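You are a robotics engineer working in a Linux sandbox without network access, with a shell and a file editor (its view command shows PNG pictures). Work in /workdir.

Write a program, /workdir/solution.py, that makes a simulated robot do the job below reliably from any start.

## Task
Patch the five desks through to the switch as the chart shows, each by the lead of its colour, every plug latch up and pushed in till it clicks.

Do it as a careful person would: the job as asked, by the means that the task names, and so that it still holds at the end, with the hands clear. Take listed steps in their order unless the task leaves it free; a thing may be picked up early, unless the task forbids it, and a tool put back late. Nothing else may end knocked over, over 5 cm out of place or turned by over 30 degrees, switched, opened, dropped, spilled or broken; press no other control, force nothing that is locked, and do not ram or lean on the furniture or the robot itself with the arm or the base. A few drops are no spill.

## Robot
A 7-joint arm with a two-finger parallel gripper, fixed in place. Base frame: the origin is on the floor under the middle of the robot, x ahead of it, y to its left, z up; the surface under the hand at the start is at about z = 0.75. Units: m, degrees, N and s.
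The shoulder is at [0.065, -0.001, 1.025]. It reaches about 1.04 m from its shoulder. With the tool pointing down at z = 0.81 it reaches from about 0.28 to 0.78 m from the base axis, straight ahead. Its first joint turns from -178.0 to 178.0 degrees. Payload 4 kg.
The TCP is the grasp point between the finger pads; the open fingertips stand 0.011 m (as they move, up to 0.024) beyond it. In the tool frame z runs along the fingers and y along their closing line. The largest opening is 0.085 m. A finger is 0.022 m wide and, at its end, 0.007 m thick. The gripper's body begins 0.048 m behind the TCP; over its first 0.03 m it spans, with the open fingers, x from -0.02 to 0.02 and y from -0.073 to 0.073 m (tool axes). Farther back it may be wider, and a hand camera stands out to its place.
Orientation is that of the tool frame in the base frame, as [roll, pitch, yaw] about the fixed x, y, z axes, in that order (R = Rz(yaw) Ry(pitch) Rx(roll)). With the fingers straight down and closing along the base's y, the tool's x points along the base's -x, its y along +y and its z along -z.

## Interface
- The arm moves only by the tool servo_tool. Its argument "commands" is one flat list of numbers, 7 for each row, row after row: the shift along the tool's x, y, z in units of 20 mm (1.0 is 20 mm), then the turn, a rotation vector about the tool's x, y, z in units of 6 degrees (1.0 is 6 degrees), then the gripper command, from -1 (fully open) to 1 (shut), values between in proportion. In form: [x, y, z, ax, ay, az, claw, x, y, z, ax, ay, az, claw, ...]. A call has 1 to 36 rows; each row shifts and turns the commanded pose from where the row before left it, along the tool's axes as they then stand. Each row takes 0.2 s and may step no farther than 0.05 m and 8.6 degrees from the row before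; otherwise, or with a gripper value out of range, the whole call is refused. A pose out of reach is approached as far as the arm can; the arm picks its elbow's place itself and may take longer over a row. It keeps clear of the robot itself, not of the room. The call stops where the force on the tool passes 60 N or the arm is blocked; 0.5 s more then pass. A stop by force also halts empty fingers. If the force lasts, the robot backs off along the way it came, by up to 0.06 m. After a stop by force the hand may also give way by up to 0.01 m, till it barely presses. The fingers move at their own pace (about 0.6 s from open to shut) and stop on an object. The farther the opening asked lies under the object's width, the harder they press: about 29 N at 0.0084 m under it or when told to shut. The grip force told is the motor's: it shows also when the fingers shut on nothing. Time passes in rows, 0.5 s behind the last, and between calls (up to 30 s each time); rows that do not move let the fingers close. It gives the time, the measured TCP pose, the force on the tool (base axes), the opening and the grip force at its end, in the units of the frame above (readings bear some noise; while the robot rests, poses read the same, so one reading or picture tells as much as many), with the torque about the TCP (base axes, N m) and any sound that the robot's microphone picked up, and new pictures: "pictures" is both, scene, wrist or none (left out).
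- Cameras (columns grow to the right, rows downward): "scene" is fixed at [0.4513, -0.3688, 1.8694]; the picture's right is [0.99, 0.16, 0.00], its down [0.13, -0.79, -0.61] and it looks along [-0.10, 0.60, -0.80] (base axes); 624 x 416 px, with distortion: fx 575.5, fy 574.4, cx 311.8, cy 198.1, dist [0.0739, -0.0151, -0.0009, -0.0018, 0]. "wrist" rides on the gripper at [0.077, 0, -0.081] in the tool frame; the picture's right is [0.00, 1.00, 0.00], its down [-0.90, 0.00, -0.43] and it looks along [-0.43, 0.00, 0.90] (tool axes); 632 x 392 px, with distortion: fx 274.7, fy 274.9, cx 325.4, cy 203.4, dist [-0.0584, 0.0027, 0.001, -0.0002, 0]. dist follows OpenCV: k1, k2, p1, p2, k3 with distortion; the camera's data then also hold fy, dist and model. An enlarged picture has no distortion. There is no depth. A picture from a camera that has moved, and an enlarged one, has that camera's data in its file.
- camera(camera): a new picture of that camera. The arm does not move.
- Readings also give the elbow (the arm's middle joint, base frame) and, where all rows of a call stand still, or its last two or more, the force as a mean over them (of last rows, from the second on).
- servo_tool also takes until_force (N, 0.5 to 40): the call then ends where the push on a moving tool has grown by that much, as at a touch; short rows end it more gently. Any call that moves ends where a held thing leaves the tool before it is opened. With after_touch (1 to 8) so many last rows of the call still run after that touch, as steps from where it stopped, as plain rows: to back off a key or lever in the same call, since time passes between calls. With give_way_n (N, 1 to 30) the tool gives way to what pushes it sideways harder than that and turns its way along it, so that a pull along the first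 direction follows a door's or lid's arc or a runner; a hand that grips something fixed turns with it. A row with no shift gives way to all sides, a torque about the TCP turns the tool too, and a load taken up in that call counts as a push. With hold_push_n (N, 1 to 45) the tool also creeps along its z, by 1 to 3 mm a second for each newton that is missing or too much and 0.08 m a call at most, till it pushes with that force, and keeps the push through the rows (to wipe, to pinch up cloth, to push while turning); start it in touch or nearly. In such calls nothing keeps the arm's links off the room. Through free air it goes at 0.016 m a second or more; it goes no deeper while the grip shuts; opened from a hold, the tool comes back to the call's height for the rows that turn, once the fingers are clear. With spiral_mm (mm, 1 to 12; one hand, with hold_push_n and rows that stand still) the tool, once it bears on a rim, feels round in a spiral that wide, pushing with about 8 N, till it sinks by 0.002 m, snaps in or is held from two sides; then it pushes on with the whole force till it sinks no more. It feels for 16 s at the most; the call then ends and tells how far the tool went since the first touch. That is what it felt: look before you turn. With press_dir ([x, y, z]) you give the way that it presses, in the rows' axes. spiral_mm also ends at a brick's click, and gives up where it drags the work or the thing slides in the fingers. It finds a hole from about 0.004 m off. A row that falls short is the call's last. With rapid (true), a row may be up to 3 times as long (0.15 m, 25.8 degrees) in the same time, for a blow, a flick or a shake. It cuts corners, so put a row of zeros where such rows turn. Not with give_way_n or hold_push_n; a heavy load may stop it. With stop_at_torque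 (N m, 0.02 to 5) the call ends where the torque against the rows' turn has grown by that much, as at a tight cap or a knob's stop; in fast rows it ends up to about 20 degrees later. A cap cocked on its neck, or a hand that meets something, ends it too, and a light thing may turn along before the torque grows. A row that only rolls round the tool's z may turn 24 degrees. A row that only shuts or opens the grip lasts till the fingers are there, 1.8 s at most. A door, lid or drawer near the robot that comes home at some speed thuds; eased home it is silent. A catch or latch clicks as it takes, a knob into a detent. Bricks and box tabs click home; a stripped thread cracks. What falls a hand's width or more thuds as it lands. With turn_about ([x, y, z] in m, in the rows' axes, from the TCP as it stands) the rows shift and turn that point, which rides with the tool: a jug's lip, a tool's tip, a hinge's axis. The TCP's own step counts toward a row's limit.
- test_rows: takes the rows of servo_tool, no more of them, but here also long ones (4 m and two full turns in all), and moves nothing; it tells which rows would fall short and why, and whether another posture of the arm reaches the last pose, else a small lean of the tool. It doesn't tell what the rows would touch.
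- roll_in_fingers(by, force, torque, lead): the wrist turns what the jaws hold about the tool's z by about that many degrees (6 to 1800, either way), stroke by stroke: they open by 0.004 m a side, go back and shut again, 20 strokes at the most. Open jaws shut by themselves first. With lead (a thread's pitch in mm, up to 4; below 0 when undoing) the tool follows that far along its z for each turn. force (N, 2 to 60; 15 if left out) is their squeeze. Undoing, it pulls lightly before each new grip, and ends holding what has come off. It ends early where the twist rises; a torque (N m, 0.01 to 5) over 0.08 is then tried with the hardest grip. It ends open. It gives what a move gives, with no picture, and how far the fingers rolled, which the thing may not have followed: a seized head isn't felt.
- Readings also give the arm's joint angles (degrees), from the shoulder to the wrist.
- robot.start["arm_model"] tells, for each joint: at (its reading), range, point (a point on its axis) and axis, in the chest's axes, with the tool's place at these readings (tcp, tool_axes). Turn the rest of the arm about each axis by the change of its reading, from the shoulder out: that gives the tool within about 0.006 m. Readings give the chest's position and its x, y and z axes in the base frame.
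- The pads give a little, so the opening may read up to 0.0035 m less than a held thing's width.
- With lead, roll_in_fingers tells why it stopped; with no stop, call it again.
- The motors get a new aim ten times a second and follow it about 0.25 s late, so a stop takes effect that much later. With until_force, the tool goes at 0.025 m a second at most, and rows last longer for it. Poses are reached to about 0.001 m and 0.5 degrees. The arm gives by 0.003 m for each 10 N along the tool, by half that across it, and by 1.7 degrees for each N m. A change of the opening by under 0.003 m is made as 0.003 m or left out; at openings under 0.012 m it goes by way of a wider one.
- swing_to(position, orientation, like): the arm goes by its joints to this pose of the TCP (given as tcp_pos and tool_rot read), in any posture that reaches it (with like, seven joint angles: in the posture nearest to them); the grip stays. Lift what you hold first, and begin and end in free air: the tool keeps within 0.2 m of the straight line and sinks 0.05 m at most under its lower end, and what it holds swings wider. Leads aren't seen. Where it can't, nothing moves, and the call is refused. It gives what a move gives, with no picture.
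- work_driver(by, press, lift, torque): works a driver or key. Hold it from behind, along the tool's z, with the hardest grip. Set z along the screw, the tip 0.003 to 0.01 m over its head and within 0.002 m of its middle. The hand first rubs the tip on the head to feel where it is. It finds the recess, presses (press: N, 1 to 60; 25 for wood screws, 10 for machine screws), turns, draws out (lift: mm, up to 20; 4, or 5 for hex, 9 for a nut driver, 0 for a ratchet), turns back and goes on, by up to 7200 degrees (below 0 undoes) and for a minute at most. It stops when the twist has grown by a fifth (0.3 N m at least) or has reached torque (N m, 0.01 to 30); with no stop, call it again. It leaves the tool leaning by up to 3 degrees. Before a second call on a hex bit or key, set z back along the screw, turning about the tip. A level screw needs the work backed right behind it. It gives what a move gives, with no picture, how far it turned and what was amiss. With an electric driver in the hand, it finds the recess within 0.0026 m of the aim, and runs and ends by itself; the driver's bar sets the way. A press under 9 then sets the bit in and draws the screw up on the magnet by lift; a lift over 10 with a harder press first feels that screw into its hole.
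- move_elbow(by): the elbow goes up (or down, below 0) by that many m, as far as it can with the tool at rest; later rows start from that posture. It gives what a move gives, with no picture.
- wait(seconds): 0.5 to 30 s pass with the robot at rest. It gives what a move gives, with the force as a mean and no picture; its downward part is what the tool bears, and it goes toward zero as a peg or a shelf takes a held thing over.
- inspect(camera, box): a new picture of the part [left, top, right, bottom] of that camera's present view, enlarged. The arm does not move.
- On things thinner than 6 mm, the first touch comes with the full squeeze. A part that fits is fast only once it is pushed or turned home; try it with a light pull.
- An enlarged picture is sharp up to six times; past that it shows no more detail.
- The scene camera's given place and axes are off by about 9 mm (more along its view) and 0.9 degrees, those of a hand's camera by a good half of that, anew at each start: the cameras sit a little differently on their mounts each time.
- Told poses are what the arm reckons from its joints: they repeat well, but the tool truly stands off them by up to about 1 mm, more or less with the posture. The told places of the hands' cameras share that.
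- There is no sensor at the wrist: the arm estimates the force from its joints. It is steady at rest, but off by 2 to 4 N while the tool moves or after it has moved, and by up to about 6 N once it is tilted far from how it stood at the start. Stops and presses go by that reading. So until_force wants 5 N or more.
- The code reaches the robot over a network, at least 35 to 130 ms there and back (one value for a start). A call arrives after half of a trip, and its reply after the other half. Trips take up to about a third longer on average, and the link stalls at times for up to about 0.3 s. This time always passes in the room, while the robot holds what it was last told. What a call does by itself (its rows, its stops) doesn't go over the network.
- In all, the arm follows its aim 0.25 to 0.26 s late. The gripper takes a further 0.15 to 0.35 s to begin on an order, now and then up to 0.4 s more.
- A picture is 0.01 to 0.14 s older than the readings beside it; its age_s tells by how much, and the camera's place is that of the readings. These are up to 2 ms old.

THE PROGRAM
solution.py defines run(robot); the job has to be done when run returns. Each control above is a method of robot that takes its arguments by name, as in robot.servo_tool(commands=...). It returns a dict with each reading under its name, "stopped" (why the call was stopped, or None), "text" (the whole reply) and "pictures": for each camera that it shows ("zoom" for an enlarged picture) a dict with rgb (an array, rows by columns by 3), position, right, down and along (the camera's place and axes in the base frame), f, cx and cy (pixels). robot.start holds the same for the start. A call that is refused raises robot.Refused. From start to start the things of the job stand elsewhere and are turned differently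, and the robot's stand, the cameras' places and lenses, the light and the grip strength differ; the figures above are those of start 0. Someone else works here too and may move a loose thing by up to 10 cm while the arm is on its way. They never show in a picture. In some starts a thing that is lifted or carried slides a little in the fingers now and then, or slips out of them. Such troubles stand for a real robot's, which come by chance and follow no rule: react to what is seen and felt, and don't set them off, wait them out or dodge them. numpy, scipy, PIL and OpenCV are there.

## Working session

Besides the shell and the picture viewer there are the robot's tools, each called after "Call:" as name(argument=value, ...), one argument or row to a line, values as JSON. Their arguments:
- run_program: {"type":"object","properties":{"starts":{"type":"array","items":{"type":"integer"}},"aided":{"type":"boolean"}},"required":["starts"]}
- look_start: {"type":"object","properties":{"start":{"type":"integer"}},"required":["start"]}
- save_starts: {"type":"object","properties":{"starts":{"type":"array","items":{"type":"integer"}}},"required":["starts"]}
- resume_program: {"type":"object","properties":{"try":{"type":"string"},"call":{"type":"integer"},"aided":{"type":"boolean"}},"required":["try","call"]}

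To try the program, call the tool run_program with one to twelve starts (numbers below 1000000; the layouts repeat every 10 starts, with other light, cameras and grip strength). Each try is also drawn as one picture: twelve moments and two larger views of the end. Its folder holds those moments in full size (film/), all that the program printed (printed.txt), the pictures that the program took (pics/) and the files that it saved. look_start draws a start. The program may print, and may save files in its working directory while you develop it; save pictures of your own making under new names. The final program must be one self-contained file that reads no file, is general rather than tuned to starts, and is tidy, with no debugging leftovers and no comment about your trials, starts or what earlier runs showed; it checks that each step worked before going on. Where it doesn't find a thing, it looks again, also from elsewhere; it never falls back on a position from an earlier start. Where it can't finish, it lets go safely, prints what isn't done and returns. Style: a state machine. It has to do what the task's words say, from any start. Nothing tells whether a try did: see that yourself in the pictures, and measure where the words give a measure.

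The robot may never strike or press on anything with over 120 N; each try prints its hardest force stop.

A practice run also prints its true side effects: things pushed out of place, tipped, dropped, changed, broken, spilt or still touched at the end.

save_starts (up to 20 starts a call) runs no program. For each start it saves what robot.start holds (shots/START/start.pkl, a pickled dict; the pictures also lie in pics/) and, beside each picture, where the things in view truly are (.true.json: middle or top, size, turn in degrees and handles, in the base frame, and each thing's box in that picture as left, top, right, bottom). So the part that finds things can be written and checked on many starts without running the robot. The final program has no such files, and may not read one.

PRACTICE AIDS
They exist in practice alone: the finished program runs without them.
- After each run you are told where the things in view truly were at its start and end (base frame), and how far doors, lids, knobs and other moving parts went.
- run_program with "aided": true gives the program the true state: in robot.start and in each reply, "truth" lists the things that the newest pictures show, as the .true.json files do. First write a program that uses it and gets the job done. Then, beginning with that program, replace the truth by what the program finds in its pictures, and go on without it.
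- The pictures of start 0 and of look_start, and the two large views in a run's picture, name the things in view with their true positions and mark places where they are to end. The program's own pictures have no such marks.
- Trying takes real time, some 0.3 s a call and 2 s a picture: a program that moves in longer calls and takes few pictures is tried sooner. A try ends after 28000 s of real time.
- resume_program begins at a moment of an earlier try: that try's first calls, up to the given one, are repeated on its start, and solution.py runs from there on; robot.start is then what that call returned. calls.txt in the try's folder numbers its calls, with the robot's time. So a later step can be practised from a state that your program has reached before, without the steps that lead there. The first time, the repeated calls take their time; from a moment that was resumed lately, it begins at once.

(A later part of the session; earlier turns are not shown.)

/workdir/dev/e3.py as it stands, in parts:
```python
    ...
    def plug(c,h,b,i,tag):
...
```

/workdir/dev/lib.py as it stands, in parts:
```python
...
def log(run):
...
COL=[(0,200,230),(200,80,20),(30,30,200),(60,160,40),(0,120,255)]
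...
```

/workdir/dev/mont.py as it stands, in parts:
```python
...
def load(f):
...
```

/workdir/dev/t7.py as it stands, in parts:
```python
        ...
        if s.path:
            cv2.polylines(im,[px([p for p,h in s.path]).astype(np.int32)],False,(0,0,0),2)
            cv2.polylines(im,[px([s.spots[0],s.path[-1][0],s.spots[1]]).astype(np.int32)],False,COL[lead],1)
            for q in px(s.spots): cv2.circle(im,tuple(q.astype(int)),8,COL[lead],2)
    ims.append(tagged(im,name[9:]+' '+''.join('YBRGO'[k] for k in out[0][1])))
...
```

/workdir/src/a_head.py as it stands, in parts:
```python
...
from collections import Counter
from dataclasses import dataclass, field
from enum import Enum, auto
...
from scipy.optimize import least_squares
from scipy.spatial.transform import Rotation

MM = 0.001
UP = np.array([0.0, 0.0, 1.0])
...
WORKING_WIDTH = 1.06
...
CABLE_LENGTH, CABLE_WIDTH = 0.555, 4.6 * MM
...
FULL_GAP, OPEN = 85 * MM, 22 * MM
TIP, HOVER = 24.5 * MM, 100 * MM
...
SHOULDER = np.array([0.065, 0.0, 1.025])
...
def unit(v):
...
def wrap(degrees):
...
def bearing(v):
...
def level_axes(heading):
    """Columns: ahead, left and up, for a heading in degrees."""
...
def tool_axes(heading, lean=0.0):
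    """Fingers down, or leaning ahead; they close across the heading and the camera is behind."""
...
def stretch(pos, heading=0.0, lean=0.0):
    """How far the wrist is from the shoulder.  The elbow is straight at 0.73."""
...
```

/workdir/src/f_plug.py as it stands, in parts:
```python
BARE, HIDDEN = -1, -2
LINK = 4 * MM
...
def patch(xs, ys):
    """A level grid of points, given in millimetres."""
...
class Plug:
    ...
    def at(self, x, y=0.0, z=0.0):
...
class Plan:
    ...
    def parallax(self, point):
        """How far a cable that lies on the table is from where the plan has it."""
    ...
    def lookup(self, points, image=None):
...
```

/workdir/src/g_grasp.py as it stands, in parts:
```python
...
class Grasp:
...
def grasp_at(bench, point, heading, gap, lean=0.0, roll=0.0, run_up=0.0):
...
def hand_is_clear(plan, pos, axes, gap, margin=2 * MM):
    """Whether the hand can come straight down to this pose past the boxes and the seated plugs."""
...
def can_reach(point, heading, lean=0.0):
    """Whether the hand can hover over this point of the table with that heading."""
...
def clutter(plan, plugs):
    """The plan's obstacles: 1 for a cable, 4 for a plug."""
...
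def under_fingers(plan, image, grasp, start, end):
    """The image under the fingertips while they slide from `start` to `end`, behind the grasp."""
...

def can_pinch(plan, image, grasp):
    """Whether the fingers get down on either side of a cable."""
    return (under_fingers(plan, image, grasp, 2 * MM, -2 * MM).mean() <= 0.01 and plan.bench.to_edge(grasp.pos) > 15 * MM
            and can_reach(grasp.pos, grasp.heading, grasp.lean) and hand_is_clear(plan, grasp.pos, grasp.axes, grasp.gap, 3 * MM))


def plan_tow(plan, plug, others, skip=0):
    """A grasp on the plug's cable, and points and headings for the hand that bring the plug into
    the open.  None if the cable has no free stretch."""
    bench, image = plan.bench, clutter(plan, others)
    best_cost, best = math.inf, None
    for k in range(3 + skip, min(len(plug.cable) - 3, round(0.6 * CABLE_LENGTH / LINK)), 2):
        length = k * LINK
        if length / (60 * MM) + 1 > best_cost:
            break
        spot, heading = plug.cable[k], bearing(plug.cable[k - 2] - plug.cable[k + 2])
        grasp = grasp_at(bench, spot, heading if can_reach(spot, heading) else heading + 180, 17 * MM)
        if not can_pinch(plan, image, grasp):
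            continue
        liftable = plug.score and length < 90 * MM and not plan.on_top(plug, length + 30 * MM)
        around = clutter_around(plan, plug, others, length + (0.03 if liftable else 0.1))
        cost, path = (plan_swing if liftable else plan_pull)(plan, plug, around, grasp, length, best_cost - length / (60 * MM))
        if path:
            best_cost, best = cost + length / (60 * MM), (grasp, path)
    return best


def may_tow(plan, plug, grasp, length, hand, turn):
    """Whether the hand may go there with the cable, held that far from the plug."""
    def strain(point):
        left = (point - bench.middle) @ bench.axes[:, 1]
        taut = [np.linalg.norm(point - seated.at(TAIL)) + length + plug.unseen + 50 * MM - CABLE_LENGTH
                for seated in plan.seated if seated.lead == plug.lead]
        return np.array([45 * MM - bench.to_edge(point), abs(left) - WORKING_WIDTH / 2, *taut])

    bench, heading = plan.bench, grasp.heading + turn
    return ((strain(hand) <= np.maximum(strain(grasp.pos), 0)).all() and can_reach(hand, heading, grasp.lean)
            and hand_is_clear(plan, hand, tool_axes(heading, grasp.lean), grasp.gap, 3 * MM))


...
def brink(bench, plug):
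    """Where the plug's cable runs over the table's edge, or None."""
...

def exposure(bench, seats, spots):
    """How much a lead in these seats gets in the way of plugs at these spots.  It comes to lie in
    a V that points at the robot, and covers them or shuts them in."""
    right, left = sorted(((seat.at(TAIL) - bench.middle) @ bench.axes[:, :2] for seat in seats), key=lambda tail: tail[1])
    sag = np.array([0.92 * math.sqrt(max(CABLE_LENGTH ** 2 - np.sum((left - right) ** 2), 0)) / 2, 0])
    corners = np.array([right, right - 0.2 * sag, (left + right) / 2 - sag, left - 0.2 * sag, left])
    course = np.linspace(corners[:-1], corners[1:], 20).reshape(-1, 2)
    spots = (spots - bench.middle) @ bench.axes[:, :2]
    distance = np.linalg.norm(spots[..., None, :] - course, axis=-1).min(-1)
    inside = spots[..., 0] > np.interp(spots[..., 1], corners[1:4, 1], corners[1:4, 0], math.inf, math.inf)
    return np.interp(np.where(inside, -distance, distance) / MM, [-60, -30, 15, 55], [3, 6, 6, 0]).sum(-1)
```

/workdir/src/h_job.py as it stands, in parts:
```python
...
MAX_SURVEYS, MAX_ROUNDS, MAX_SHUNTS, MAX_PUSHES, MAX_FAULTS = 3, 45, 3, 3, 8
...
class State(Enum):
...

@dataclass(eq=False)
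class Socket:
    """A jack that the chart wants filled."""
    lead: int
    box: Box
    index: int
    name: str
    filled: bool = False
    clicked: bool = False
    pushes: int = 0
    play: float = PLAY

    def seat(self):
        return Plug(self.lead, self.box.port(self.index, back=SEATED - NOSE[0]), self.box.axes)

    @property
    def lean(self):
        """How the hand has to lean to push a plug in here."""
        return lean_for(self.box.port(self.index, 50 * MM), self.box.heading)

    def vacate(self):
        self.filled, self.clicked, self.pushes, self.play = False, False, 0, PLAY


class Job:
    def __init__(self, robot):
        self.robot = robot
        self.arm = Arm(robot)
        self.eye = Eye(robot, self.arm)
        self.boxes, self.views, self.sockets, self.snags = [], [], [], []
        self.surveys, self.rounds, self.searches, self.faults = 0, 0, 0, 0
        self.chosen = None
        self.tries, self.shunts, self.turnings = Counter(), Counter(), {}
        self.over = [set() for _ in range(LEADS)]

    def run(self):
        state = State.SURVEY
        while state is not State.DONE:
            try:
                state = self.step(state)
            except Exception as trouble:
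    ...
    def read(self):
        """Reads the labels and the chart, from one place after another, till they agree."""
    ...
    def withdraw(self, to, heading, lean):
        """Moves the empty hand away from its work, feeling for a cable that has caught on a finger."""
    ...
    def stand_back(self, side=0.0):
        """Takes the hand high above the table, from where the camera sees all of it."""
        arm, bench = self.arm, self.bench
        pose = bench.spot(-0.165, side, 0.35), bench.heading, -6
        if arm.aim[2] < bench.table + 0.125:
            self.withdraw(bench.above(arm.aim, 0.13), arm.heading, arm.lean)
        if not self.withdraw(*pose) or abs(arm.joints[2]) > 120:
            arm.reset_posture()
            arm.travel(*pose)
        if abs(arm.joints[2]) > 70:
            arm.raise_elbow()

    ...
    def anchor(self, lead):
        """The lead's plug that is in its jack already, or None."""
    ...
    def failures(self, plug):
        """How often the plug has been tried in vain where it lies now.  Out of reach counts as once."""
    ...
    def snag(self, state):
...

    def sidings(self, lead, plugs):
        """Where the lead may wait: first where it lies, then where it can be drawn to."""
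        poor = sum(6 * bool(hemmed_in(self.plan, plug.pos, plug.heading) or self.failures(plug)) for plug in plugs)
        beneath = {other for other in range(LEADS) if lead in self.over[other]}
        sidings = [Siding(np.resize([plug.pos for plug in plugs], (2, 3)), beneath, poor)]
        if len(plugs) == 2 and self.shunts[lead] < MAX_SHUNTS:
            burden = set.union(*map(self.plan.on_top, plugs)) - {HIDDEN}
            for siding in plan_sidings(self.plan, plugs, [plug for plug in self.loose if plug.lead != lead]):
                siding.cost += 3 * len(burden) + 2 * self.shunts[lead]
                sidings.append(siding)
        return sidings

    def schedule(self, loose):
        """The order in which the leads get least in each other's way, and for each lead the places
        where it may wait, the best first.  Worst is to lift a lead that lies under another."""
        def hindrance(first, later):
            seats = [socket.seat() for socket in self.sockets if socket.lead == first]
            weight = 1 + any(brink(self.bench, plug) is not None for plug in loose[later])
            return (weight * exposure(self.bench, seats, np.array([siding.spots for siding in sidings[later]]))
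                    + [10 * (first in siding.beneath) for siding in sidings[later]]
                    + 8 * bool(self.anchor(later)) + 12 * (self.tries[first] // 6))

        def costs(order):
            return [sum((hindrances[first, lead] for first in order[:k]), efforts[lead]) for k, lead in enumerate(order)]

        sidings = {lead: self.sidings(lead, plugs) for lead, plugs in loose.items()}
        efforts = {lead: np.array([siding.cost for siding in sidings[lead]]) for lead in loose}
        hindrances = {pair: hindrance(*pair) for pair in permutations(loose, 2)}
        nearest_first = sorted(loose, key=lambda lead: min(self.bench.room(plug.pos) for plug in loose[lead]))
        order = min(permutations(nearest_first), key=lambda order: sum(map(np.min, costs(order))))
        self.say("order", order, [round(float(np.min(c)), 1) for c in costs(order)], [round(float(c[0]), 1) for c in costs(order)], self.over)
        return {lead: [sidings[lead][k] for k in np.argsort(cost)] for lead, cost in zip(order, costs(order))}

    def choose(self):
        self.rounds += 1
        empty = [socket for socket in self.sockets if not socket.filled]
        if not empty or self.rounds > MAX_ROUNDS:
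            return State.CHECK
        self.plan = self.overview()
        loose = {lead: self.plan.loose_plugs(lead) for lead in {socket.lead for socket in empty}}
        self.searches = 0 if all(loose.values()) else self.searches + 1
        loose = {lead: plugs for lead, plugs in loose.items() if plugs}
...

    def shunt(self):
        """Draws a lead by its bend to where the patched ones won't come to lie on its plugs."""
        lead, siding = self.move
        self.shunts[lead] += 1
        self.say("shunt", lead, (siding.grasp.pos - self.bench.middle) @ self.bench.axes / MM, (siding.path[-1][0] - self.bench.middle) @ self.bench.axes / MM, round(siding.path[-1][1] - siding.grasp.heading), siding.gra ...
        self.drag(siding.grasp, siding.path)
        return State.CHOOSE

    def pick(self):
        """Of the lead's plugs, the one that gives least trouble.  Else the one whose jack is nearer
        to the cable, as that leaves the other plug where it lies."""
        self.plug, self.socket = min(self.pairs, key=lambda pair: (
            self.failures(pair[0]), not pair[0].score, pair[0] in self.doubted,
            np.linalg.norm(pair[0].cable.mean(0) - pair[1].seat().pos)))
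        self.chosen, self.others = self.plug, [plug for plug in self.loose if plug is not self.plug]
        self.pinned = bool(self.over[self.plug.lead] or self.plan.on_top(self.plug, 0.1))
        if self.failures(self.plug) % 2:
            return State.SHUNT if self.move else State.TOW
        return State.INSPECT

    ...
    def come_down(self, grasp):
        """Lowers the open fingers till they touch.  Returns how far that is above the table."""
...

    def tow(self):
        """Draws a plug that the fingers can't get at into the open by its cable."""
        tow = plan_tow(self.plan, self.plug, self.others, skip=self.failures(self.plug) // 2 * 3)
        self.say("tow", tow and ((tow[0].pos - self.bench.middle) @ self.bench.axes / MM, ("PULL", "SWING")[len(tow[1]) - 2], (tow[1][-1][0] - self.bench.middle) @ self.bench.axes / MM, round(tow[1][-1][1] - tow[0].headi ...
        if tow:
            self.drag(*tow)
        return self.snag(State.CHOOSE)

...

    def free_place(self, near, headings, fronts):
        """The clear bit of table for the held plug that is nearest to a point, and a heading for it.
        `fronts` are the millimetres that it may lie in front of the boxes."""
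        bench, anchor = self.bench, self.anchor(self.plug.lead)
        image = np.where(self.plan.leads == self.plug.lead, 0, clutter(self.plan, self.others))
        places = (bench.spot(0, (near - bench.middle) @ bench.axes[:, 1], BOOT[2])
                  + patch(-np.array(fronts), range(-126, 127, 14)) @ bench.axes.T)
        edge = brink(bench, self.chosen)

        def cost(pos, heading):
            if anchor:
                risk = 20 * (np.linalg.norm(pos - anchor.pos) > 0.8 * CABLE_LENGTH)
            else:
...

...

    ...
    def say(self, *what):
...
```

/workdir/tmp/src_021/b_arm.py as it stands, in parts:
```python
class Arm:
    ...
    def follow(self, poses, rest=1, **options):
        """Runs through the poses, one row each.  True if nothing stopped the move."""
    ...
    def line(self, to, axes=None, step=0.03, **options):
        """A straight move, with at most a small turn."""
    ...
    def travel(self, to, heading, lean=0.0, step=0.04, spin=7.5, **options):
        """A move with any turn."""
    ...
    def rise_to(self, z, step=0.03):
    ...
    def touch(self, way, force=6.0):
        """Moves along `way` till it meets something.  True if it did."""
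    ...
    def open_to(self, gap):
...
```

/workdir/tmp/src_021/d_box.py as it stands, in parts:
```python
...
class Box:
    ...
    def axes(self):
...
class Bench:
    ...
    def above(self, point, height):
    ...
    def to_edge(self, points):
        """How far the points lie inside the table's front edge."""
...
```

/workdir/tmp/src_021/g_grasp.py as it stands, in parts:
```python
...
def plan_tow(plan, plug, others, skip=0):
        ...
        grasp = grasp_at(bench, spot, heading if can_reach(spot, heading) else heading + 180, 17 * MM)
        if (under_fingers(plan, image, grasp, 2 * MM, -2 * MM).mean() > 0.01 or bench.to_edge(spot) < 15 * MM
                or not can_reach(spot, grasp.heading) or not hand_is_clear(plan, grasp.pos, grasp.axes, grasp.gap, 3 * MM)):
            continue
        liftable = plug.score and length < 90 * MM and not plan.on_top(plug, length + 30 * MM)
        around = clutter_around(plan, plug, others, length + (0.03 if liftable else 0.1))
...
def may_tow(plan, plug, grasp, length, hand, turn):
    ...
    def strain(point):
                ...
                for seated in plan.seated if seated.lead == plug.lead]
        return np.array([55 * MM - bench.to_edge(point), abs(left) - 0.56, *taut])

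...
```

```bash
cd /workdir && for k in 91 92; do grep -v "calibrated\|chart\|SHUNT ->\|^ \[" runs/022_start$k/notes.txt | sed 's/\[set.*//;s/\[\[.*//' | cut -c1-130; done; python3 dev/t17.py 022_start91:1,2,3,4 022_start92:2,3
```

```text
   [9] SHORT ['row 11 (row 11: joint 4 at its end (1 is at the shoulder); short by 0.004 m and 3.0 degree']
   [11] SHORT ['row 17 (row 17: joint 4 at its end (1 is at the shoulder); short by 0.003 m and 7.0 degree']
    [26] order 2 3 0 1 4 [6.0, 8.0, 6.8, 7.0, 1.5] [6.0, 16.0, 12.0, 17.1, 24.5] 
    [26] shunt 4 [-195.6  303.9   24.5] [-158.4  459.5   54.5] 0 0 
    [33] touched -0.0005 shut 0.0040
    [42] order 2 3 1 4 0 [5.8, 10.2, 7.0, 0.0, 5.0] [6.0, 16.0, 16.9, 0.0, 44.9] 
    [42] shunt 0 [-257.4 -244.6   26.9] [-256.4 -504.6   56.9] 18 24 
    [48] touched -0.0006 shut 0.0040
    [57] order 2 3 0 1 4 [6.0, 10.2, 0.0, 5.6, 0.3] [6.0, 16.0, 0.0, 17.5, 0.3] 
    [57] shunt 1 [-155.  -405.2   24.5] [-243.8 -451.2   54.5] -16 0 
    [63] touched -0.0008 shut 0.0040
    [72] order 2 3 0 1 4 [6.0, 10.2, 0.0, 0.1, 0.1] [6.0, 16.0, 0.0, 0.1, 0.1] 
    [72] shunt 3 [-28.5 414.3  26.9] [-95.3 513.9  56.9] 19 24 
   [73] SHORT ['row 8 (row 8: joint 7 at its end (1 is at the shoulder); short by 0.025 m and 2.0 degrees)']
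   [74] SHORT ['row 1 (row 1: joint 7 at its end (1 is at the shoulder); short by 0.025 m and 2.0 degrees)']
   [76] SHORT ['row 1']
    [79] order 3 2 0 1 4 [0.0, 17.9, 0.0, 0.1, 0.3] [0.0, 22.6, 0.0, 0.1, 0.3] 
    [79] shunt 2 [-70.  350.1  26.9] [-73.9 470.   56.9] 0 24 
   [80] SHORT ["row 11 (row 11: the arm would meet the robot's body; short by 0.015 m and 1.0 degrees)"]
   [82] SHORT ["row 1 (row 1: the arm would meet the robot's body; short by 0.023 m and 2.0 degrees)"]
   [84] SHORT ['row 1']
    [87] order 2 3 0 1 4 [6.0, 12.2, 0.0, 0.1, 0.3] [6.0, 16.0, 0.0, 0.1, 0.3] 
    [87] shunt 3 [-27.9 414.1  26.9] [-94.5 513.9  56.9] 19 24 
   [88] SHORT ['row 8 (row 8: joint 7 at its end (1 is at the shoulder); short by 0.018 m and 1.0 degrees)']
   [90] SHORT ['row 1 (row 1: joint 7 at its end (1 is at the shoulder); short by 0.024 m and 2.0 degrees)']
   [92] SHORT ['row 1']
    [95] order 3 2 0 1 4 [0.0, 19.9, 0.0, 0.1, 0.3] [0.0, 22.5, 0.0, 0.1, 0.3] 
    [95] shunt 2 [-73.5 346.9  26.9] [-78.9 466.8  56.9] 0 24 
    [102] touched -0.0002 shut 0.0036
   [104] SHORT ["row 7 (row 7: the arm would meet the robot's body; short by 0.006 m and 0.0 degrees)"]
   [107] SHORT ["row 1 (row 1: the arm would meet the robot's body; short by 0.004 m and 0.0 degrees)"]
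    [111] order 2 3 0 1 4 [6.0, 14.6, 0.0, 0.1, 0.3] [6.0, 14.6, 0.0, 0.1, 0.3] 
time 209.8 calls 111 rounds 8
    [24] order 4 3 1 0 2 [0.0, 0.0, 17.4, 16.7, 12.3] [0.0, 0.0, 17.4, 37.9, 34.0] [{1}, {0}, {3}, {2}, set()]
    [24] shunt 0 [ -99.1 -421.5   24.5] [ -98.4 -461.5   54.5] 2 0 
    [31] touched -0.0006 shut 0.0040
    [40] order 4 3 0 2 1 [0.0, 0.0, 12.5, 11.8, 5.9] [0.0, 0.0, 14.7, 28.0, 32.9] [{1}, {0}, {3}, {2}, set()]
    [40] shunt 1 [-105.3 -356.    24.5] [-235.6 -507.7   54.5] -28 0 
    [47] touched 0.0050 shut 0.0000
    [53] order 4 3 0 2 1 [0.0, 0.0, 10.9, 11.8, 7.6] [0.0, 0.0, 14.3, 28.0, 32.6] [{1}, {0}, {3}, {2}, set()]
    [53] shunt 1 [-115.8 -364.    24.5] [-200.3 -523.    54.5] -20 0 
    [60] touched -0.0006 shut 0.0036
    [69] order 4 3 0 2 1 [0.0, 0.0, 11.1, 11.5, 12.3] [0.0, 0.0, 16.2, 28.0, 12.3] [{1}, {0}, {3}, {2}, set()]
    [69] shunt 0 [-118.1 -468.9   24.5] [-270.9 -516.1   54.5] -24 0 
    [75] touched -0.0006 shut 0.0040
    [84] order 4 3 0 2 1 [0.0, 0.0, 0.0, 11.8, 10.0] [0.0, 0.0, 0.0, 28.0, 10.0] [{1}, {0}, {3}, {2}, set()]
    [84] shunt 2 [-192.2  380.1   24.5] [-253.3  528.    54.5] 0 0 
    [90] touched -0.0004 shut 0.0040
    [99] order 4 0 2 1 3 [0.0, 0.0, 0.0, 10.0, 22.0] [0.0, 0.0, 0.0, 10.0, 22.0] [{1}, {0}, {3}, {2}, set()]
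time 193.5 calls 99 rounds 6
```

View /workdir/tmp/a.png

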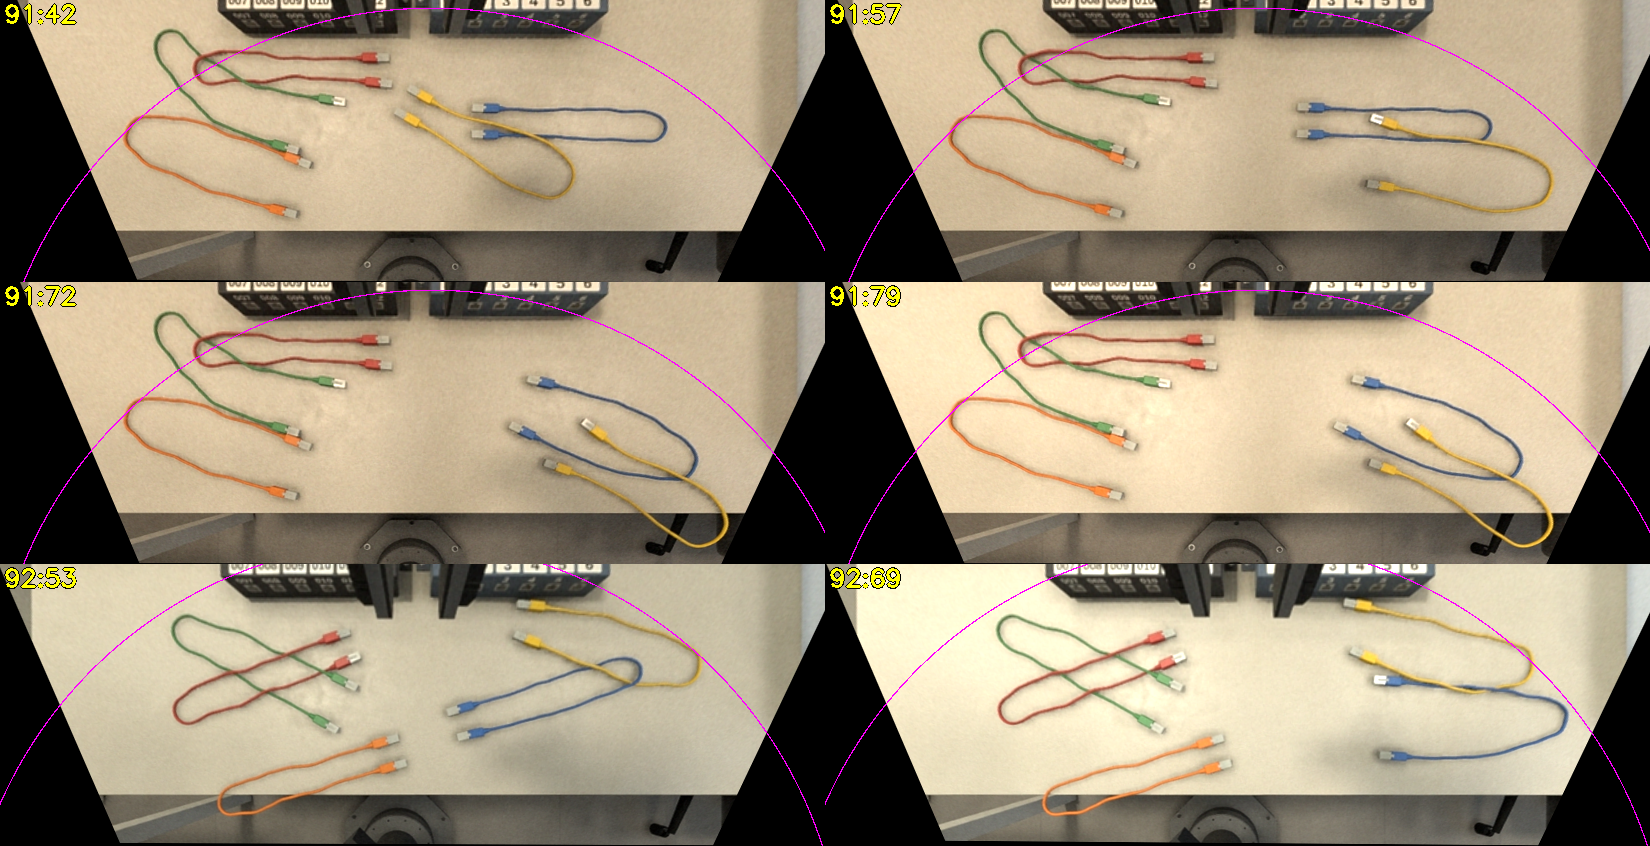

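```bash
cd /workdir && cat > dev/t19.py <<'EOF'
exec(open('/workdir/dev/lib.py').read())
for a in sys.argv[1:]:
    run,lo,hi=a.split(':')
    for n,name,k,tag,rep in log(run):
        if int(lo)<=n<=int(hi) and 'tcp_pos' in rep and name!='inspect': print(n,name[:5],tag,np.round(rep['joint angles']).astype(int),np.round(rep['tcp_pos'],2),np.round(rep['elbow'],2),'SHORT' if any(a.startswith('out of') for a in rep) else '')
EOF
python3 dev/t19.py 022_start91:69:85 022_start91:96:105 022_start97:50:62; python3 - <<'EOF'
import pickle
d=pickle.load(open('/workdir/shots/1/start.pkl','rb'));print([j['range'] for j in d['arm_model']['joints']] if 'joints' in d['arm_model'] else d['arm_model'])
EOF
```

```text
69 servo CHOOSE [  62   34   32   53  -17  103 -172] [0.4  0.38 1.1 ] [0.18 0.21 1.37] 
73 servo SHUNT [  99   76  115   62  -90  107 -175] [0.29 0.6  0.96] [0.01 0.41 1.12] SHORT
74 servo SHUNT [ 100   76  115   62  -90  107 -175] [0.29 0.6  0.96] [0.01 0.41 1.12] SHORT
75 servo CHOOSE [  77   46   83   54  -46  114 -153] [0.4  0.38 1.1 ] [0.14 0.3  1.31] 
76 move_ CHOOSE [  59   33   25   53  -12  102 -174] [0.4  0.38 1.1 ] [0.18 0.2  1.38] SHORT
80 servo SHUNT [ 109   62   70   72  -58   62 -176] [0.24 0.66 0.88] [-0.05  0.36  1.22] SHORT
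81 servo SHUNT [ 109   62   70   72  -58   62 -176] [0.24 0.66 0.88] [-0.05  0.36  1.22] 
82 servo SHUNT [ 109   62   70   72  -58   61 -176] [0.24 0.66 0.88] [-0.06  0.36  1.22] SHORT
83 servo CHOOSE [  75   42   71   54  -39  111 -157] [0.4  0.38 1.1 ] [0.14 0.28 1.33] 
84 move_ CHOOSE [  59   33   25   53  -13  102 -174] [0.4  0.38 1.1 ] [0.18 0.2  1.38] SHORT
96 servo SHUNT [ 101   55   42   73  -38   42 -176] [0.22 0.69 0.85] [0.   0.34 1.26] 
97 servo SHUNT [ 101   55   42   73  -38   42 -176] [0.22 0.69 0.85] [0.   0.34 1.26] 
98 servo SHUNT [ 102   55   44   73  -41   42 -174] [0.22 0.69 0.85] [-0.    0.34  1.26] 
99 servo SHUNT [ 103   58   45   75  -46   40 -171] [0.22 0.69 0.82] [-0.01  0.35  1.24] 
100 servo SHUNT [ 102   61   42   75  -48   36 -169] [0.22 0.69 0.78] [-0.01  0.36  1.22] 
101 servo SHUNT [ 102   61   42   75  -48   35 -169] [0.22 0.69 0.78] [-0.01  0.36  1.22] 
102 servo SHUNT [ 102   61   42   75  -48   35 -169] [0.22 0.69 0.78] [-0.01  0.36  1.22] 
103 servo SHUNT [ 102   59   44   76  -46   39 -170] [0.22 0.69 0.81] [-0.01  0.36  1.24] 
104 servo SHUNT [ 108   66   56   65  -55   49 -175] [0.17 0.73 0.81] [-0.05  0.37  1.19] SHORT
105 servo SHUNT [ 108   68   54   66  -56   46 -174] [0.17 0.73 0.78] [-0.05  0.38  1.17] 
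50 servo SHUNT [ 103   76  -36   34 -120  -73  -86] [-0.11  0.74  0.78] [-0.03  0.4   1.13] 
51 servo CHOOSE [ 104   70  -38   27 -121  -83  -80] [-0.11  0.74  0.88] [-0.03  0.38  1.17] 
52 servo CHOOSE [  39   39  -60   57 -150 -104  -43] [0.26 0.45 1.1 ] [0.27 0.16 1.35] 
56 servo SHUNT [   8   65  -56   53 -131  -80    8] [0.64 0.28 0.85] [0.44 0.04 1.21] 
57 servo SHUNT [   8   65  -56   53 -131  -80    8] [0.64 0.28 0.85] [0.44 0.04 1.2 ] 
58 servo SHUNT [   8   68  -54   55 -129  -77    8] [0.64 0.28 0.81] [0.44 0.04 1.19] 
59 servo SHUNT [   8   71  -53   56 -128  -73    6] [0.64 0.28 0.77] [0.45 0.04 1.17] 
60 servo SHUNT [   8   71  -53   56 -128  -73    6] [0.64 0.28 0.77] [0.45 0.04 1.17] 
61 servo SHUNT [   7   71  -53   57 -128  -73    6] [0.64 0.28 0.77] [0.45 0.04 1.17] 
62 servo SHUNT [   7   68  -54   56 -129  -76    7] [0.63 0.28 0.8 ] [0.45 0.04 1.19] 
{'at': [67.08, 4.89, -0.15, 90.18, 0.01, 84.92, 112.78], 'range': [[-175.0, 175.0], [-126.0, 126.0], [-175.0, 175.0], [2.0, 145.0], [-175.0, 175.0], [-117.0, 117.0], [-175.0, 175.0]], 'point': [[0.06, 0.0, -0.1284], [0.0649, -0.0021, 0.0], [0.0778, 0.0119, 0.2096], [0.0789, 0.0309, 0.4192], [0.1534, 0.2248, 0.4008], [0.1941, 0.3222, 0.3915], [0.1939, 0.3223, 0.224]], 'axis': [[0.0, 0.0, 1.0], [-0.921, 0.3895, 0.0], [-0.0332, -0.0785, -0.9964], [-0.9221, 0.387, 0.0002], [-0.3855, -0.9185, 0.0883], [-0.9221, 0.387, 0.0], [-0.0001, -0.0003, 1.0]], 'slides': [False, False, False, False, False, False, False], 'tcp': [0.1939, 0.3223, 0.082], 'tool_axes': [[-1.0, -0.0001, -0.0001], [-0.0001, 1.0, 0.0003], [0.0001, 0.0003, -1.0]]}
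```

```bash
cd /workdir && python3 dev/t19.py 022_start91:0:24; python3 - <<'EOF'
exec(open('/workdir/dev/lib.py').read())
import os
for r in sorted(glob.glob('/workdir/runs/021*'))+sorted(glob.glob('/workdir/runs/022*')):
    r=os.path.basename(r);L=[(n,rep['joint angles'],tag) for n,name,k,tag,rep in log(r) if 'tcp_pos' in rep and n>2]
    f=[n for n,q,t in L if q[5]>0];print(r[:3]+r[-2:],len(f),f[:1],end=' | ')
EOF
```

```text
1 servo SURVEY [ -8  20 -42  94  14  71 143] [0.43 0.16 1.01] [ 0.2  -0.03  1.42] 
2 swing SURVEY [  -7   21  -47   74 -164  -92  -14] [0.45 0.17 1.12] [ 0.2  -0.03  1.42] 
3 servo SURVEY [ -15   22  -44   81 -162  -68  -14] [0.55 0.13 1.08] [ 0.21 -0.05  1.42] 
5 servo SURVEY [  10   24  -53   81 -156  -70  -19] [0.42 0.36 1.08] [0.23 0.02 1.41] 
7 servo CALIBRATE [  43   38  -39   83 -134  -50  -52] [0.36 0.56 0.96] [0.25 0.17 1.36] 
9 servo CALIBRATE [  59   68  -52    4 -132 -107   52] [0.39 0.61 0.98] [0.27 0.33 1.19] SHORT
11 servo CALIBRATE [  62   67  -47    1 -129 -109  -60] [0.4 0.6 1. ] [0.25 0.34 1.19] SHORT
13 servo CALIBRATE [  33   69  -49    1 -131 -110  -79] [0.63 0.38 0.98] [0.39 0.21 1.18] 
15 servo CALIBRATE [ -11   48  -72   96 -114  -47  -36] [0.56 0.33 0.95] [ 0.36 -0.07  1.31] 
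17 servo CALIBRATE [  30   67  -73    6 -114 -109   67] [0.62 0.38 1.01] [0.4  0.18 1.2 ] 
19 servo READ [  26   42  -60   51 -146 -108  -24] [0.4  0.38 1.1 ] [0.32 0.11 1.34] 
21 servo READ [   7   26  -64   88 -132  -46  -38] [0.47 0.45 1.12] [0.24 0.01 1.4 ] 
23 servo CHOOSE [  26   42  -60   51 -146 -107  -24] [0.4  0.38 1.1 ] [0.32 0.11 1.34] 
02188 0 [] | 02189 0 [] | 02190 0 [] | 02191 0 [] | 02192 0 [] | 02193 0 [] | 02194 0 [] | 02195 0 [] | 02196 0 [] | 02197 0 [] | 02198 0 [] | 02199 0 [] | 02290 0 [] | 02291 44 [50] | 02292 0 [] | 02293 0 [] | 02294 0 [] | 02295 0 [] | 02296 0 [] | 02297 0 [] | 02298 0 [] | 02299 0 [] | 
```

```bash
cd /workdir && python3 dev/t19.py 022_start91:38:56; python3 - <<'EOF'
exec(open('/workdir/dev/lib.py').read())
import os
for r in sorted(glob.glob('/workdir/runs/022*')):
    r=os.path.basename(r);L=[rep['joint angles'] for n,name,k,tag,rep in log(r) if 'tcp_pos' in rep and tag=='SHUNT'];L=np.array(L)
    print(r[-2:],'q6 max',L[:,5].max().round(),'q7',np.abs(L[:,6]).max().round(),'q2',L[:,1].max().round(),'q4',L[:,3].min().round(),end=' | ')
EOF
```

```text
38 servo CHOOSE [  83   72  -44   18 -138  -95  -68] [0.08 0.71 0.88] [0.11 0.4  1.16] 
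39 servo CHOOSE [  26   42  -58   51 -147 -107  -24] [0.4  0.38 1.1 ] [0.31 0.11 1.34] 
43 servo SHUNT [   0   29  -26  123 -111  -18  -75] [0.51 0.14 0.85] [ 0.26 -0.01  1.39] 
44 servo SHUNT [   0   29  -26  123 -111  -18  -75] [0.51 0.14 0.85] [ 0.26 -0.01  1.39] 
45 servo SHUNT [ 12  32 -10 125 -92  -9 -95] [0.51 0.14 0.82] [0.28 0.04 1.38] 
46 servo SHUNT [   4   40  -20  126  -65  -18 -121] [0.51 0.14 0.78] [0.33 0.02 1.35] 
47 servo SHUNT [   4   40  -20  126  -65  -18 -121] [0.51 0.14 0.78] [0.33 0.02 1.35] 
48 servo SHUNT [   5   39  -20  126  -65  -18 -121] [0.51 0.14 0.78] [0.32 0.02 1.35] 
49 servo SHUNT [  11   33  -12  125  -80  -10 -108] [0.51 0.14 0.81] [0.28 0.04 1.38] 
50 servo SHUNT [  2  48  22  89 -55  38 -99] [ 0.69 -0.04  0.81] [0.38 0.   1.3 ] 
51 servo SHUNT [  0  51  20  89 -58  35 -96] [ 0.69 -0.04  0.78] [ 0.39 -0.    1.29] 
52 servo SHUNT [  0  51  20  89 -58  35 -96] [ 0.69 -0.04  0.78] [ 0.39 -0.    1.29] 
53 servo CHOOSE [   4   42   27   86  -49   47 -107] [ 0.69 -0.04  0.88] [0.34 0.02 1.33] 
54 servo CHOOSE [  63   34   34   54  -17  102 -171] [0.4  0.38 1.1 ] [0.17 0.21 1.37] 
90 q6 max -34.0 q7 80.0 q2 77.0 q4 30.0 | 91 q6 max 107.0 q7 176.0 q2 77.0 q4 28.0 | 92 q6 max -65.0 q7 104.0 q2 78.0 q4 25.0 | 93 q6 max -24.0 q7 80.0 q2 74.0 q4 37.0 | 94 q6 max -40.0 q7 88.0 q2 74.0 q4 22.0 | 95 q6 max -56.0 q7 81.0 q2 77.0 q4 31.0 | 96 q6 max -54.0 q7 83.0 q2 67.0 q4 59.0 | 97 q6 max -44.0 q7 93.0 q2 80.0 q4 22.0 | 98 q6 max -40.0 q7 82.0 q2 78.0 q4 28.0 | 99 q6 max -39.0 q7 98.0 q2 71.0 q4 48.0 | 
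```

```bash
cd /workdir && python3 - <<'EOF'
p='src/g_grasp.py';s=open(p).read()
a=s.index('@dataclass(eq=False)\nclass Siding');b=s.index('def exposure')
s=s[:a]+'''@dataclass(eq=False)
class Siding:
    """Where a lead waits for its turn: the places of its plugs, then points along it.  With a path
    for the shut fingers, it has to be drawn there by its bend."""
    outline: np.ndarray
    cost: float
    path: list = None


def outline_of(plugs):
    return np.vstack([plugs[0].pos, plugs[-1].pos, *(plug.at(20 * MM) for plug in plugs),
                      *(plug.cable[:round(CABLE_LENGTH / LINK / len(plugs)):4] for plug in plugs)])


def hemmed_in(plan, pos, heading):
    grasp = grasp_at(plan.bench, pos, heading, OPEN)
    return not (can_reach(pos, heading) and plan.bench.to_edge(pos) > 15 * MM and hand_is_clear(plan, grasp.pos, grasp.axes, OPEN))


def hook_at(plan, point, heading):
    """The pose that has the shut fingertips on this point, leaning as far as need be, or None."""
    bench = plan.bench
    lean = np.interp(stretch(bench.above(point, HOVER)), [0.68, 0.76], [0, 24])
    hook = grasp_at(bench, point + level_axes(heading)[:, 0] * lean / 3 * MM, heading, 0, lean)
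    on_table = bench.to_edge(point) > 20 * MM and abs((point - bench.middle) @ bench.axes[:, 1]) < WORKING_WIDTH / 2
    return hook if on_table and can_reach(hook.pos, heading, lean) and hand_is_clear(plan, hook.pos, hook.axes, 0, 4 * MM) else None


def find_bend(plan, plugs, others):
    """The middle of a free lead's cable and a bare spot inside that bend, or None."""
    cable, between = max((plug.cable for plug in plugs), key=len), (plugs[0].pos + plugs[1].pos) / 2
    if len(cable) * LINK < 0.58 * CABLE_LENGTH:
        return None
    k = max(range(round(0.4 * CABLE_LENGTH / LINK), min(round(0.6 * CABLE_LENGTH / LINK), len(cable) - 7)),
            key=lambda k: np.linalg.norm(cable[k] - between))
    inward = unit(cable[k - 7] + cable[k + 7] - 2 * cable[k])
    if inward @ unit(between - cable[k]) < 0.6:
        return None
    room = ndimage.distance_transform_edt((clutter(plan, plugs + others) == 0) & (plan.leads != HIDDEN)) * plan.cell
    spots = cable[k] + patch(range(16, 31, 2), range(-6, 7, 2)) @ level_axes(bearing(inward)).T
    spot = max(spots, key=lambda spot: min(plan.lookup(spot, room), 18 * MM))
    return (cable[k], spot) if plan.lookup(spot, room) > 12 * MM else None


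def plan_sidings(plan, plugs, others):
    """The places that a free lead can be drawn to by its bend.  It keeps its shape and swings into
    line like a trailer."""
    found = find_bend(plan, plugs, others)
    if not found:
        return []
    (bend, spot), outline, sidings = found, outline_of(plugs), []
    foreign = np.float32((plan.solid >= 0) & (plan.solid != plugs[0].lead))
    in_the_way = cv2.dilate(foreign, np.ones((round(14 * MM / plan.cell),) * 2))
    axis = (bend - outline[:2].mean(0)) * [1, 1, 0]
    heading = min(bearing(axis) + 90, bearing(axis) - 90, key=lambda heading: abs(wrap(heading - bearing(bend - SHOULDER))))
    contact = bend + unit(spot - bend) * (7 * MM + CABLE_WIDTH / 2)
    for angle in range(-60, 61, 15):
        way, cost = level_axes(bearing(axis) + angle)[:, 0], 1.5 + abs(angle) / 45
        path = [hook_at(plan, spot, heading), hook_at(plan, contact, heading)]
        for n in range(1, 29):
            lag = 2 * math.atan(math.tan(math.radians(angle / 2)) * math.exp(-n * 10 * MM / np.linalg.norm(axis)))
            turn, point = angle - math.degrees(lag), contact + way * n * 10 * MM
            moved = point + (outline - contact) @ level_axes(turn).T
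            path.append(hook_at(plan, point, heading + turn))
            if any(hook is None for hook in path) or plan.lookup(point, in_the_way):
                break
            cost += 0.03 + 0.5 * plan.lookup(moved[:2], in_the_way).sum()
            if n % 3 == 1 and n > 1:
                poor = sum(6 * hemmed_in(plan, pos, plug.heading + turn) for pos, plug in zip(moved, plugs))
                brim = np.interp(plan.bench.to_edge(moved).min() / MM, [0, 15, 35], [12, 3, 0])
                sidings.append(Siding(moved, cost + poor + brim, path.copy()))
    return sidings


def jostling(first, later, beneath):
    """How much two waiting leads get in each other's way, for all pairs of their sidings.  Worst
    is to lift the first from beneath the later."""
    a, b = (np.array([siding.outline[:, :2] for siding in sidings]) for sidings in (first, later))
    gaps = cdist(a.reshape(-1, 2), b.reshape(-1, 2)).reshape(a.shape[:2] + b.shape[:2]) / MM
    touching = np.interp(gaps.min((1, 3)), [10, 25], [5 + 5 * beneath, 0])
    touching[0, 0] = 10 * beneath
    return (touching + np.interp(gaps[:, :2].min(3), [16, 34], [3, 0]).sum(1)
            + np.interp(gaps[..., :2].min(1), [16, 34], [1.5, 0]).sum(2))


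'''+s[b:]
s=s.replace("[-60, -30, 15, 55], [3, 6, 6, 0]).sum(-1)","[-60, -30, 15, 55], [2.5, 6, 6, 0])")
s=s.replace('''def can_pinch(plan, image, grasp):
    """Whether the fingers get down on either side of a cable."""
    return (under_fingers(plan, image, grasp, 2 * MM, -2 * MM).mean() <= 0.01 and plan.bench.to_edge(grasp.pos) > 15 * MM
            and can_reach(grasp.pos, grasp.heading, grasp.lean) and hand_is_clear(plan, grasp.pos, grasp.axes, grasp.gap, 3 * MM))


''','').replace('''        if not can_pinch(plan, image, grasp):
            continue
''','''        if (under_fingers(plan, image, grasp, 2 * MM, -2 * MM).mean() > 0.01 or bench.to_edge(spot) < 15 * MM
                or not can_reach(spot, grasp.heading) or not hand_is_clear(plan, grasp.pos, grasp.axes, grasp.gap, 3 * MM)):
            continue
''').replace('''    return ((strain(hand) <= np.maximum(strain(grasp.pos), 0)).all() and can_reach(hand, heading, grasp.lean)
            and hand_is_clear(plan, hand, tool_axes(heading, grasp.lean), grasp.gap, 3 * MM))''','''    return ((strain(hand) <= np.maximum(strain(grasp.pos), 0)).all() and can_reach(hand, heading)
            and hand_is_clear(plan, hand, tool_axes(heading), grasp.gap, 3 * MM))''').replace("45 * MM - bench.to_edge(point), abs(left)","55 * MM - bench.to_edge(point), abs(left)")
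open(p,'w').write(s)

p='src/a_head.py';s=open(p).read()
s=s.replace("from scipy.spatial.transform","from scipy.spatial.distance import cdist\nfrom scipy.spatial.transform")
open(p,'w').write(s)

p='src/h_job.py';s=open(p).read()
s=s.replace("if not self.withdraw(*pose) or abs(arm.joints[2]) > 120:","if not self.withdraw(*pose) or abs(arm.joints[2]) > 120 or arm.joints[5] > 0:")
a=s.index('    def sidings');b=s.index('    def choose')
s=s[:a]+'''    def sidings(self, lead, plugs):
        """Where the lead may wait: first where it lies, then where it can be drawn to."""
        poor = sum(6 * bool(hemmed_in(self.plan, plug.pos, plug.heading) or self.failures(plug)) for plug in plugs)
        sidings = [Siding(outline_of(plugs), poor)]
        if len(plugs) == 2 and self.shunts[lead] < MAX_SHUNTS:
            burden = set.union(*map(self.plan.on_top, plugs)) - {HIDDEN}
            for siding in plan_sidings(self.plan, plugs, [plug for plug in self.loose if plug.lead != lead]):
                siding.cost += 3 * len(burden) + 1.5 * self.shunts[lead]
                sidings.append(siding)
        return sidings

    def schedule(self, loose):
        """The order in which the leads get least in each other's way, and for each lead the places
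        where it may wait, the best first."""
        def arrange(order):
            own, chosen = {}, {}
            for k, lead in enumerate(order):
                exposed = np.linalg.norm([exposures[first, lead] for first in order[:k]], axis=0).sum(-1) if k else 0
                own[lead] = efforts[lead] + exposed + 8 * k * bool(self.anchor(lead)) - 12 * k * (self.tries[lead] // 6)
                chosen[lead] = own[lead].argmin()
            costs = dict(own)
            for k, lead in 2 * list(enumerate(order)):
                costs[lead] = (own[lead] + sum(jostles[first, lead][chosen[first]] for first in order[:k])
                               + sum(jostles[lead, later][:, chosen[later]] for later in order[k + 1:]))
                chosen[lead] = costs[lead].argmin()
            return (sum(own[lead][chosen[lead]] for lead in order)
                    + sum(jostles[first, later][chosen[first], chosen[later]] for first, later in combinations(order, 2))), costs

        sidings = {lead: self.sidings(lead, plugs) for lead, plugs in loose.items()}
        efforts = {lead: np.array([siding.cost for siding in sidings[lead]], float) for lead in loose}
        exposures, jostles = {}, {}
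        for first, later in permutations(loose, 2):
            seats = [socket.seat() for socket in self.sockets if socket.lead == first]
            weight = 1 + any(brink(self.bench, plug) is not None for plug in loose[later])
            exposures[first, later] = weight * exposure(self.bench, seats, np.array([siding.outline[:2] for siding in sidings[later]]))
            jostles[first, later] = jostling(sidings[first], sidings[later], later in self.over[first])
        nearest_first = sorted(loose, key=lambda lead: min(self.bench.room(plug.pos) for plug in loose[lead]))
        _, costs = min(map(arrange, permutations(nearest_first)), key=lambda arrangement: arrangement[0])
        self.say("order", tuple(costs), [round(float(np.min(c)), 1) for c in costs.values()], [round(float(c[0]), 1) for c in costs.values()], self.over)
        return {lead: [sidings[lead][k] for k in np.argsort(cost)] for lead, cost in costs.items()}

'''+s[b:]
a=s.index('    def shunt');b=s.index('    def pick')
s=s[:a]+'''    def shunt(self):
        """Sets the shut fingers down inside a lead's bend, and draws it to where the patched leads
        won't come to lie on its plugs."""
        arm, (lead, siding) = self.arm, self.move
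        self.shunts[lead] += 1
        self.say("shunt", lead, (siding.path[0].pos - self.bench.middle) @ self.bench.axes / MM, (siding.path[-1].pos - self.bench.middle) @ self.bench.axes / MM, round(siding.path[-1].heading - siding.path[0].heading), round(siding.path[-1].lean), ((siding.outline[:2] - self.bench.middle) @ self.bench.axes[:, :2] / MM).ravel())
        shift = self.plan.parallax(siding.path[0].pos)
        height = self.reach_for(siding.path[0], shift)
        self.say("touched", height)
        if abs(height) < 2.5 * MM:
            path = siding.path + siding.path[-2:-1]
            arm.follow([(hook.pos + shift + UP * (height + 0.7 * MM), hook.axes) for hook in path], until_force=9)
        arm.line(arm.aim + UP * 40 * MM, step=10 * MM, until_force=11)
        arm.open_to(OPEN)
        return State.CHOOSE

'''+s[b:]
a=s.index('    def tow(self):');b=s.index('    def free_place')
s=s[:a]+'''    def reach_for(self, grasp, shift):
        """Takes the fingers to a grasp that was planned from afar, and down till they touch."""
        self.arm.rise_to(self.bench.table + HOVER)
        self.arm.travel(self.bench.above(grasp.pos + shift, HOVER), grasp.heading, grasp.lean)
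        return self.come_down(replace(grasp, pos=grasp.pos + shift))

    def tow(self):
        """Draws a plug that the fingers can't get at into the open by its cable."""
        arm = self.arm
        tow = plan_tow(self.plan, self.plug, self.others, skip=self.failures(self.plug) // 2 * 3)
        self.say("tow", tow and ((tow[0].pos - self.bench.middle) @ self.bench.axes / MM, ("PULL", "SWING")[len(tow[1]) - 2], (tow[1][-1][0] - self.bench.middle) @ self.bench.axes / MM, round(tow[1][-1][1] - tow[0].heading)))
        if tow is None:
            return self.snag(State.CHOOSE)
        grasp, path = tow
        height = self.reach_for(grasp, self.plan.parallax(grasp.pos))
        if abs(height) < 5.5 * MM:
            arm.line(arm.aim + UP * 0.6 * MM, rest=0)
            arm.open_to(0)
            self.say("touched", height, "shut", arm.gap)
            if 0.4 < arm.gap / CABLE_WIDTH < 1.7:
                for to, heading in path:
                    if not arm.travel(to, heading, step=10 * MM, spin=6, until_force=9):
                        break
                if hand_is_clear(self.plan, self.bench.above(arm.aim, TIP), arm.aim_axes, grasp.gap):
                    arm.touch(self.bench.above(arm.aim, TIP - 5 * MM) - arm.aim)
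            arm.open_to(grasp.gap)
        return self.snag(State.CHOOSE)

'''+s[b:]
open(p,'w').write(s)
p='src/a_head.py';s=open(p).read()
print([l for l in open('src/d_box.py').read().split('\n')+open('src/e_read.py').read().split('\n') if 'field' in l])
s=s.replace("from dataclasses import dataclass, field","from dataclasses import dataclass, field, replace")
open(p,'w').write(s)
p='dev/t7.py';s=open(p).read()
s=s.replace("px([p for p,h in s.path])","px([h.pos for h in s.path])").replace("            cv2.polylines(im,[px([s.spots[0],s.path[-1][0],s.spots[1]]).astype(np.int32)],False,COL[lead],1)\n","            for q in px(s.outline): cv2.circle(im,tuple(q.astype(int)),2,COL[lead],-1)\n").replace("px(s.spots)","px(s.outline[:2])")
open(p,'w').write(s)
EOF
python3 dev/t7.py 021_start{90,91,92,93,94,95,96,97,98,99}
```

```text
['    names: list = field(default_factory=list)']
90_024 OGRBY [0.0, 0.0, 1.9, 4.3, 11.5] [0.0, 0.0, 18.5, 12.1, 20.7] SHUNT R {4: 0, 3: 19, 2: 49, 1: 28, 0: 49} 2.0
91_027 GRYBO [10.0, 21.6, 6.9, 8.8, 2.1] [10.0, 21.6, 7.6, 21.4, 13.2] SHUNT O {3: 5, 2: 2, 0: 36, 1: 39, 4: 47} 1.9
92_024 ORGBY [0.0, 11.8, 17.8, 29.0, 22.8] [0.0, 11.8, 17.8, 29.0, 38.4] SHUNT Y {4: 0, 2: 39, 3: 29, 1: 3, 0: 38} 1.9
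93_026 OYRGB [0.0, 5.2, 14.7, 2.8, 2.8] [0.0, 5.2, 17.9, 14.2, 19.2] SHUNT G {4: 0, 0: 39, 2: 16, 3: 44, 1: 31} 2.0
94_028 GRYBO [0.5, 3.1, 2.3, 0.5, 2.4] [0.5, 13.2, 14.1, 0.5, 20.9] SHUNT Y {3: 37, 2: 42, 0: 37, 1: 27, 4: 45} 2.2
95_024 BRYOG [0.0, 8.1, 2.7, 5.9, 7.1] [0.0, 11.0, 12.3, 24.7, 27.5] SHUNT G {1: 0, 2: 30, 0: 55, 4: 22, 3: 28} 2.0
96_026 ORGYB [10.6, 2.7, 13.1, 12.7, 7.1] [10.6, 24.5, 14.8, 14.9, 16.0] SHUNT B {4: 0, 2: 21, 3: 25, 0: 56, 1: 57} 2.1
97_024 RGYBO [6.0, 8.7, 3.5, 2.4, 1.6] [6.0, 8.7, 18.6, 5.6, 4.2] SHUNT O {2: 0, 3: 23, 0: 49, 1: 31, 4: 11} 1.9
98_026 GRYBO [11.9, 20.4, 3.3, 2.5, 1.8] [11.9, 21.0, 22.3, 17.3, 14.3] SHUNT O {3: 24, 2: 49, 0: 36, 1: 36, 4: 36} 2.2
99_028 BGRYO [0.0, 7.7, 8.5, 3.2, 2.1] [0.0, 8.5, 17.5, 12.2, 17.3] SHUNT O {1: 0, 3: 45, 2: 33, 0: 42, 4: 33} 2.0
```

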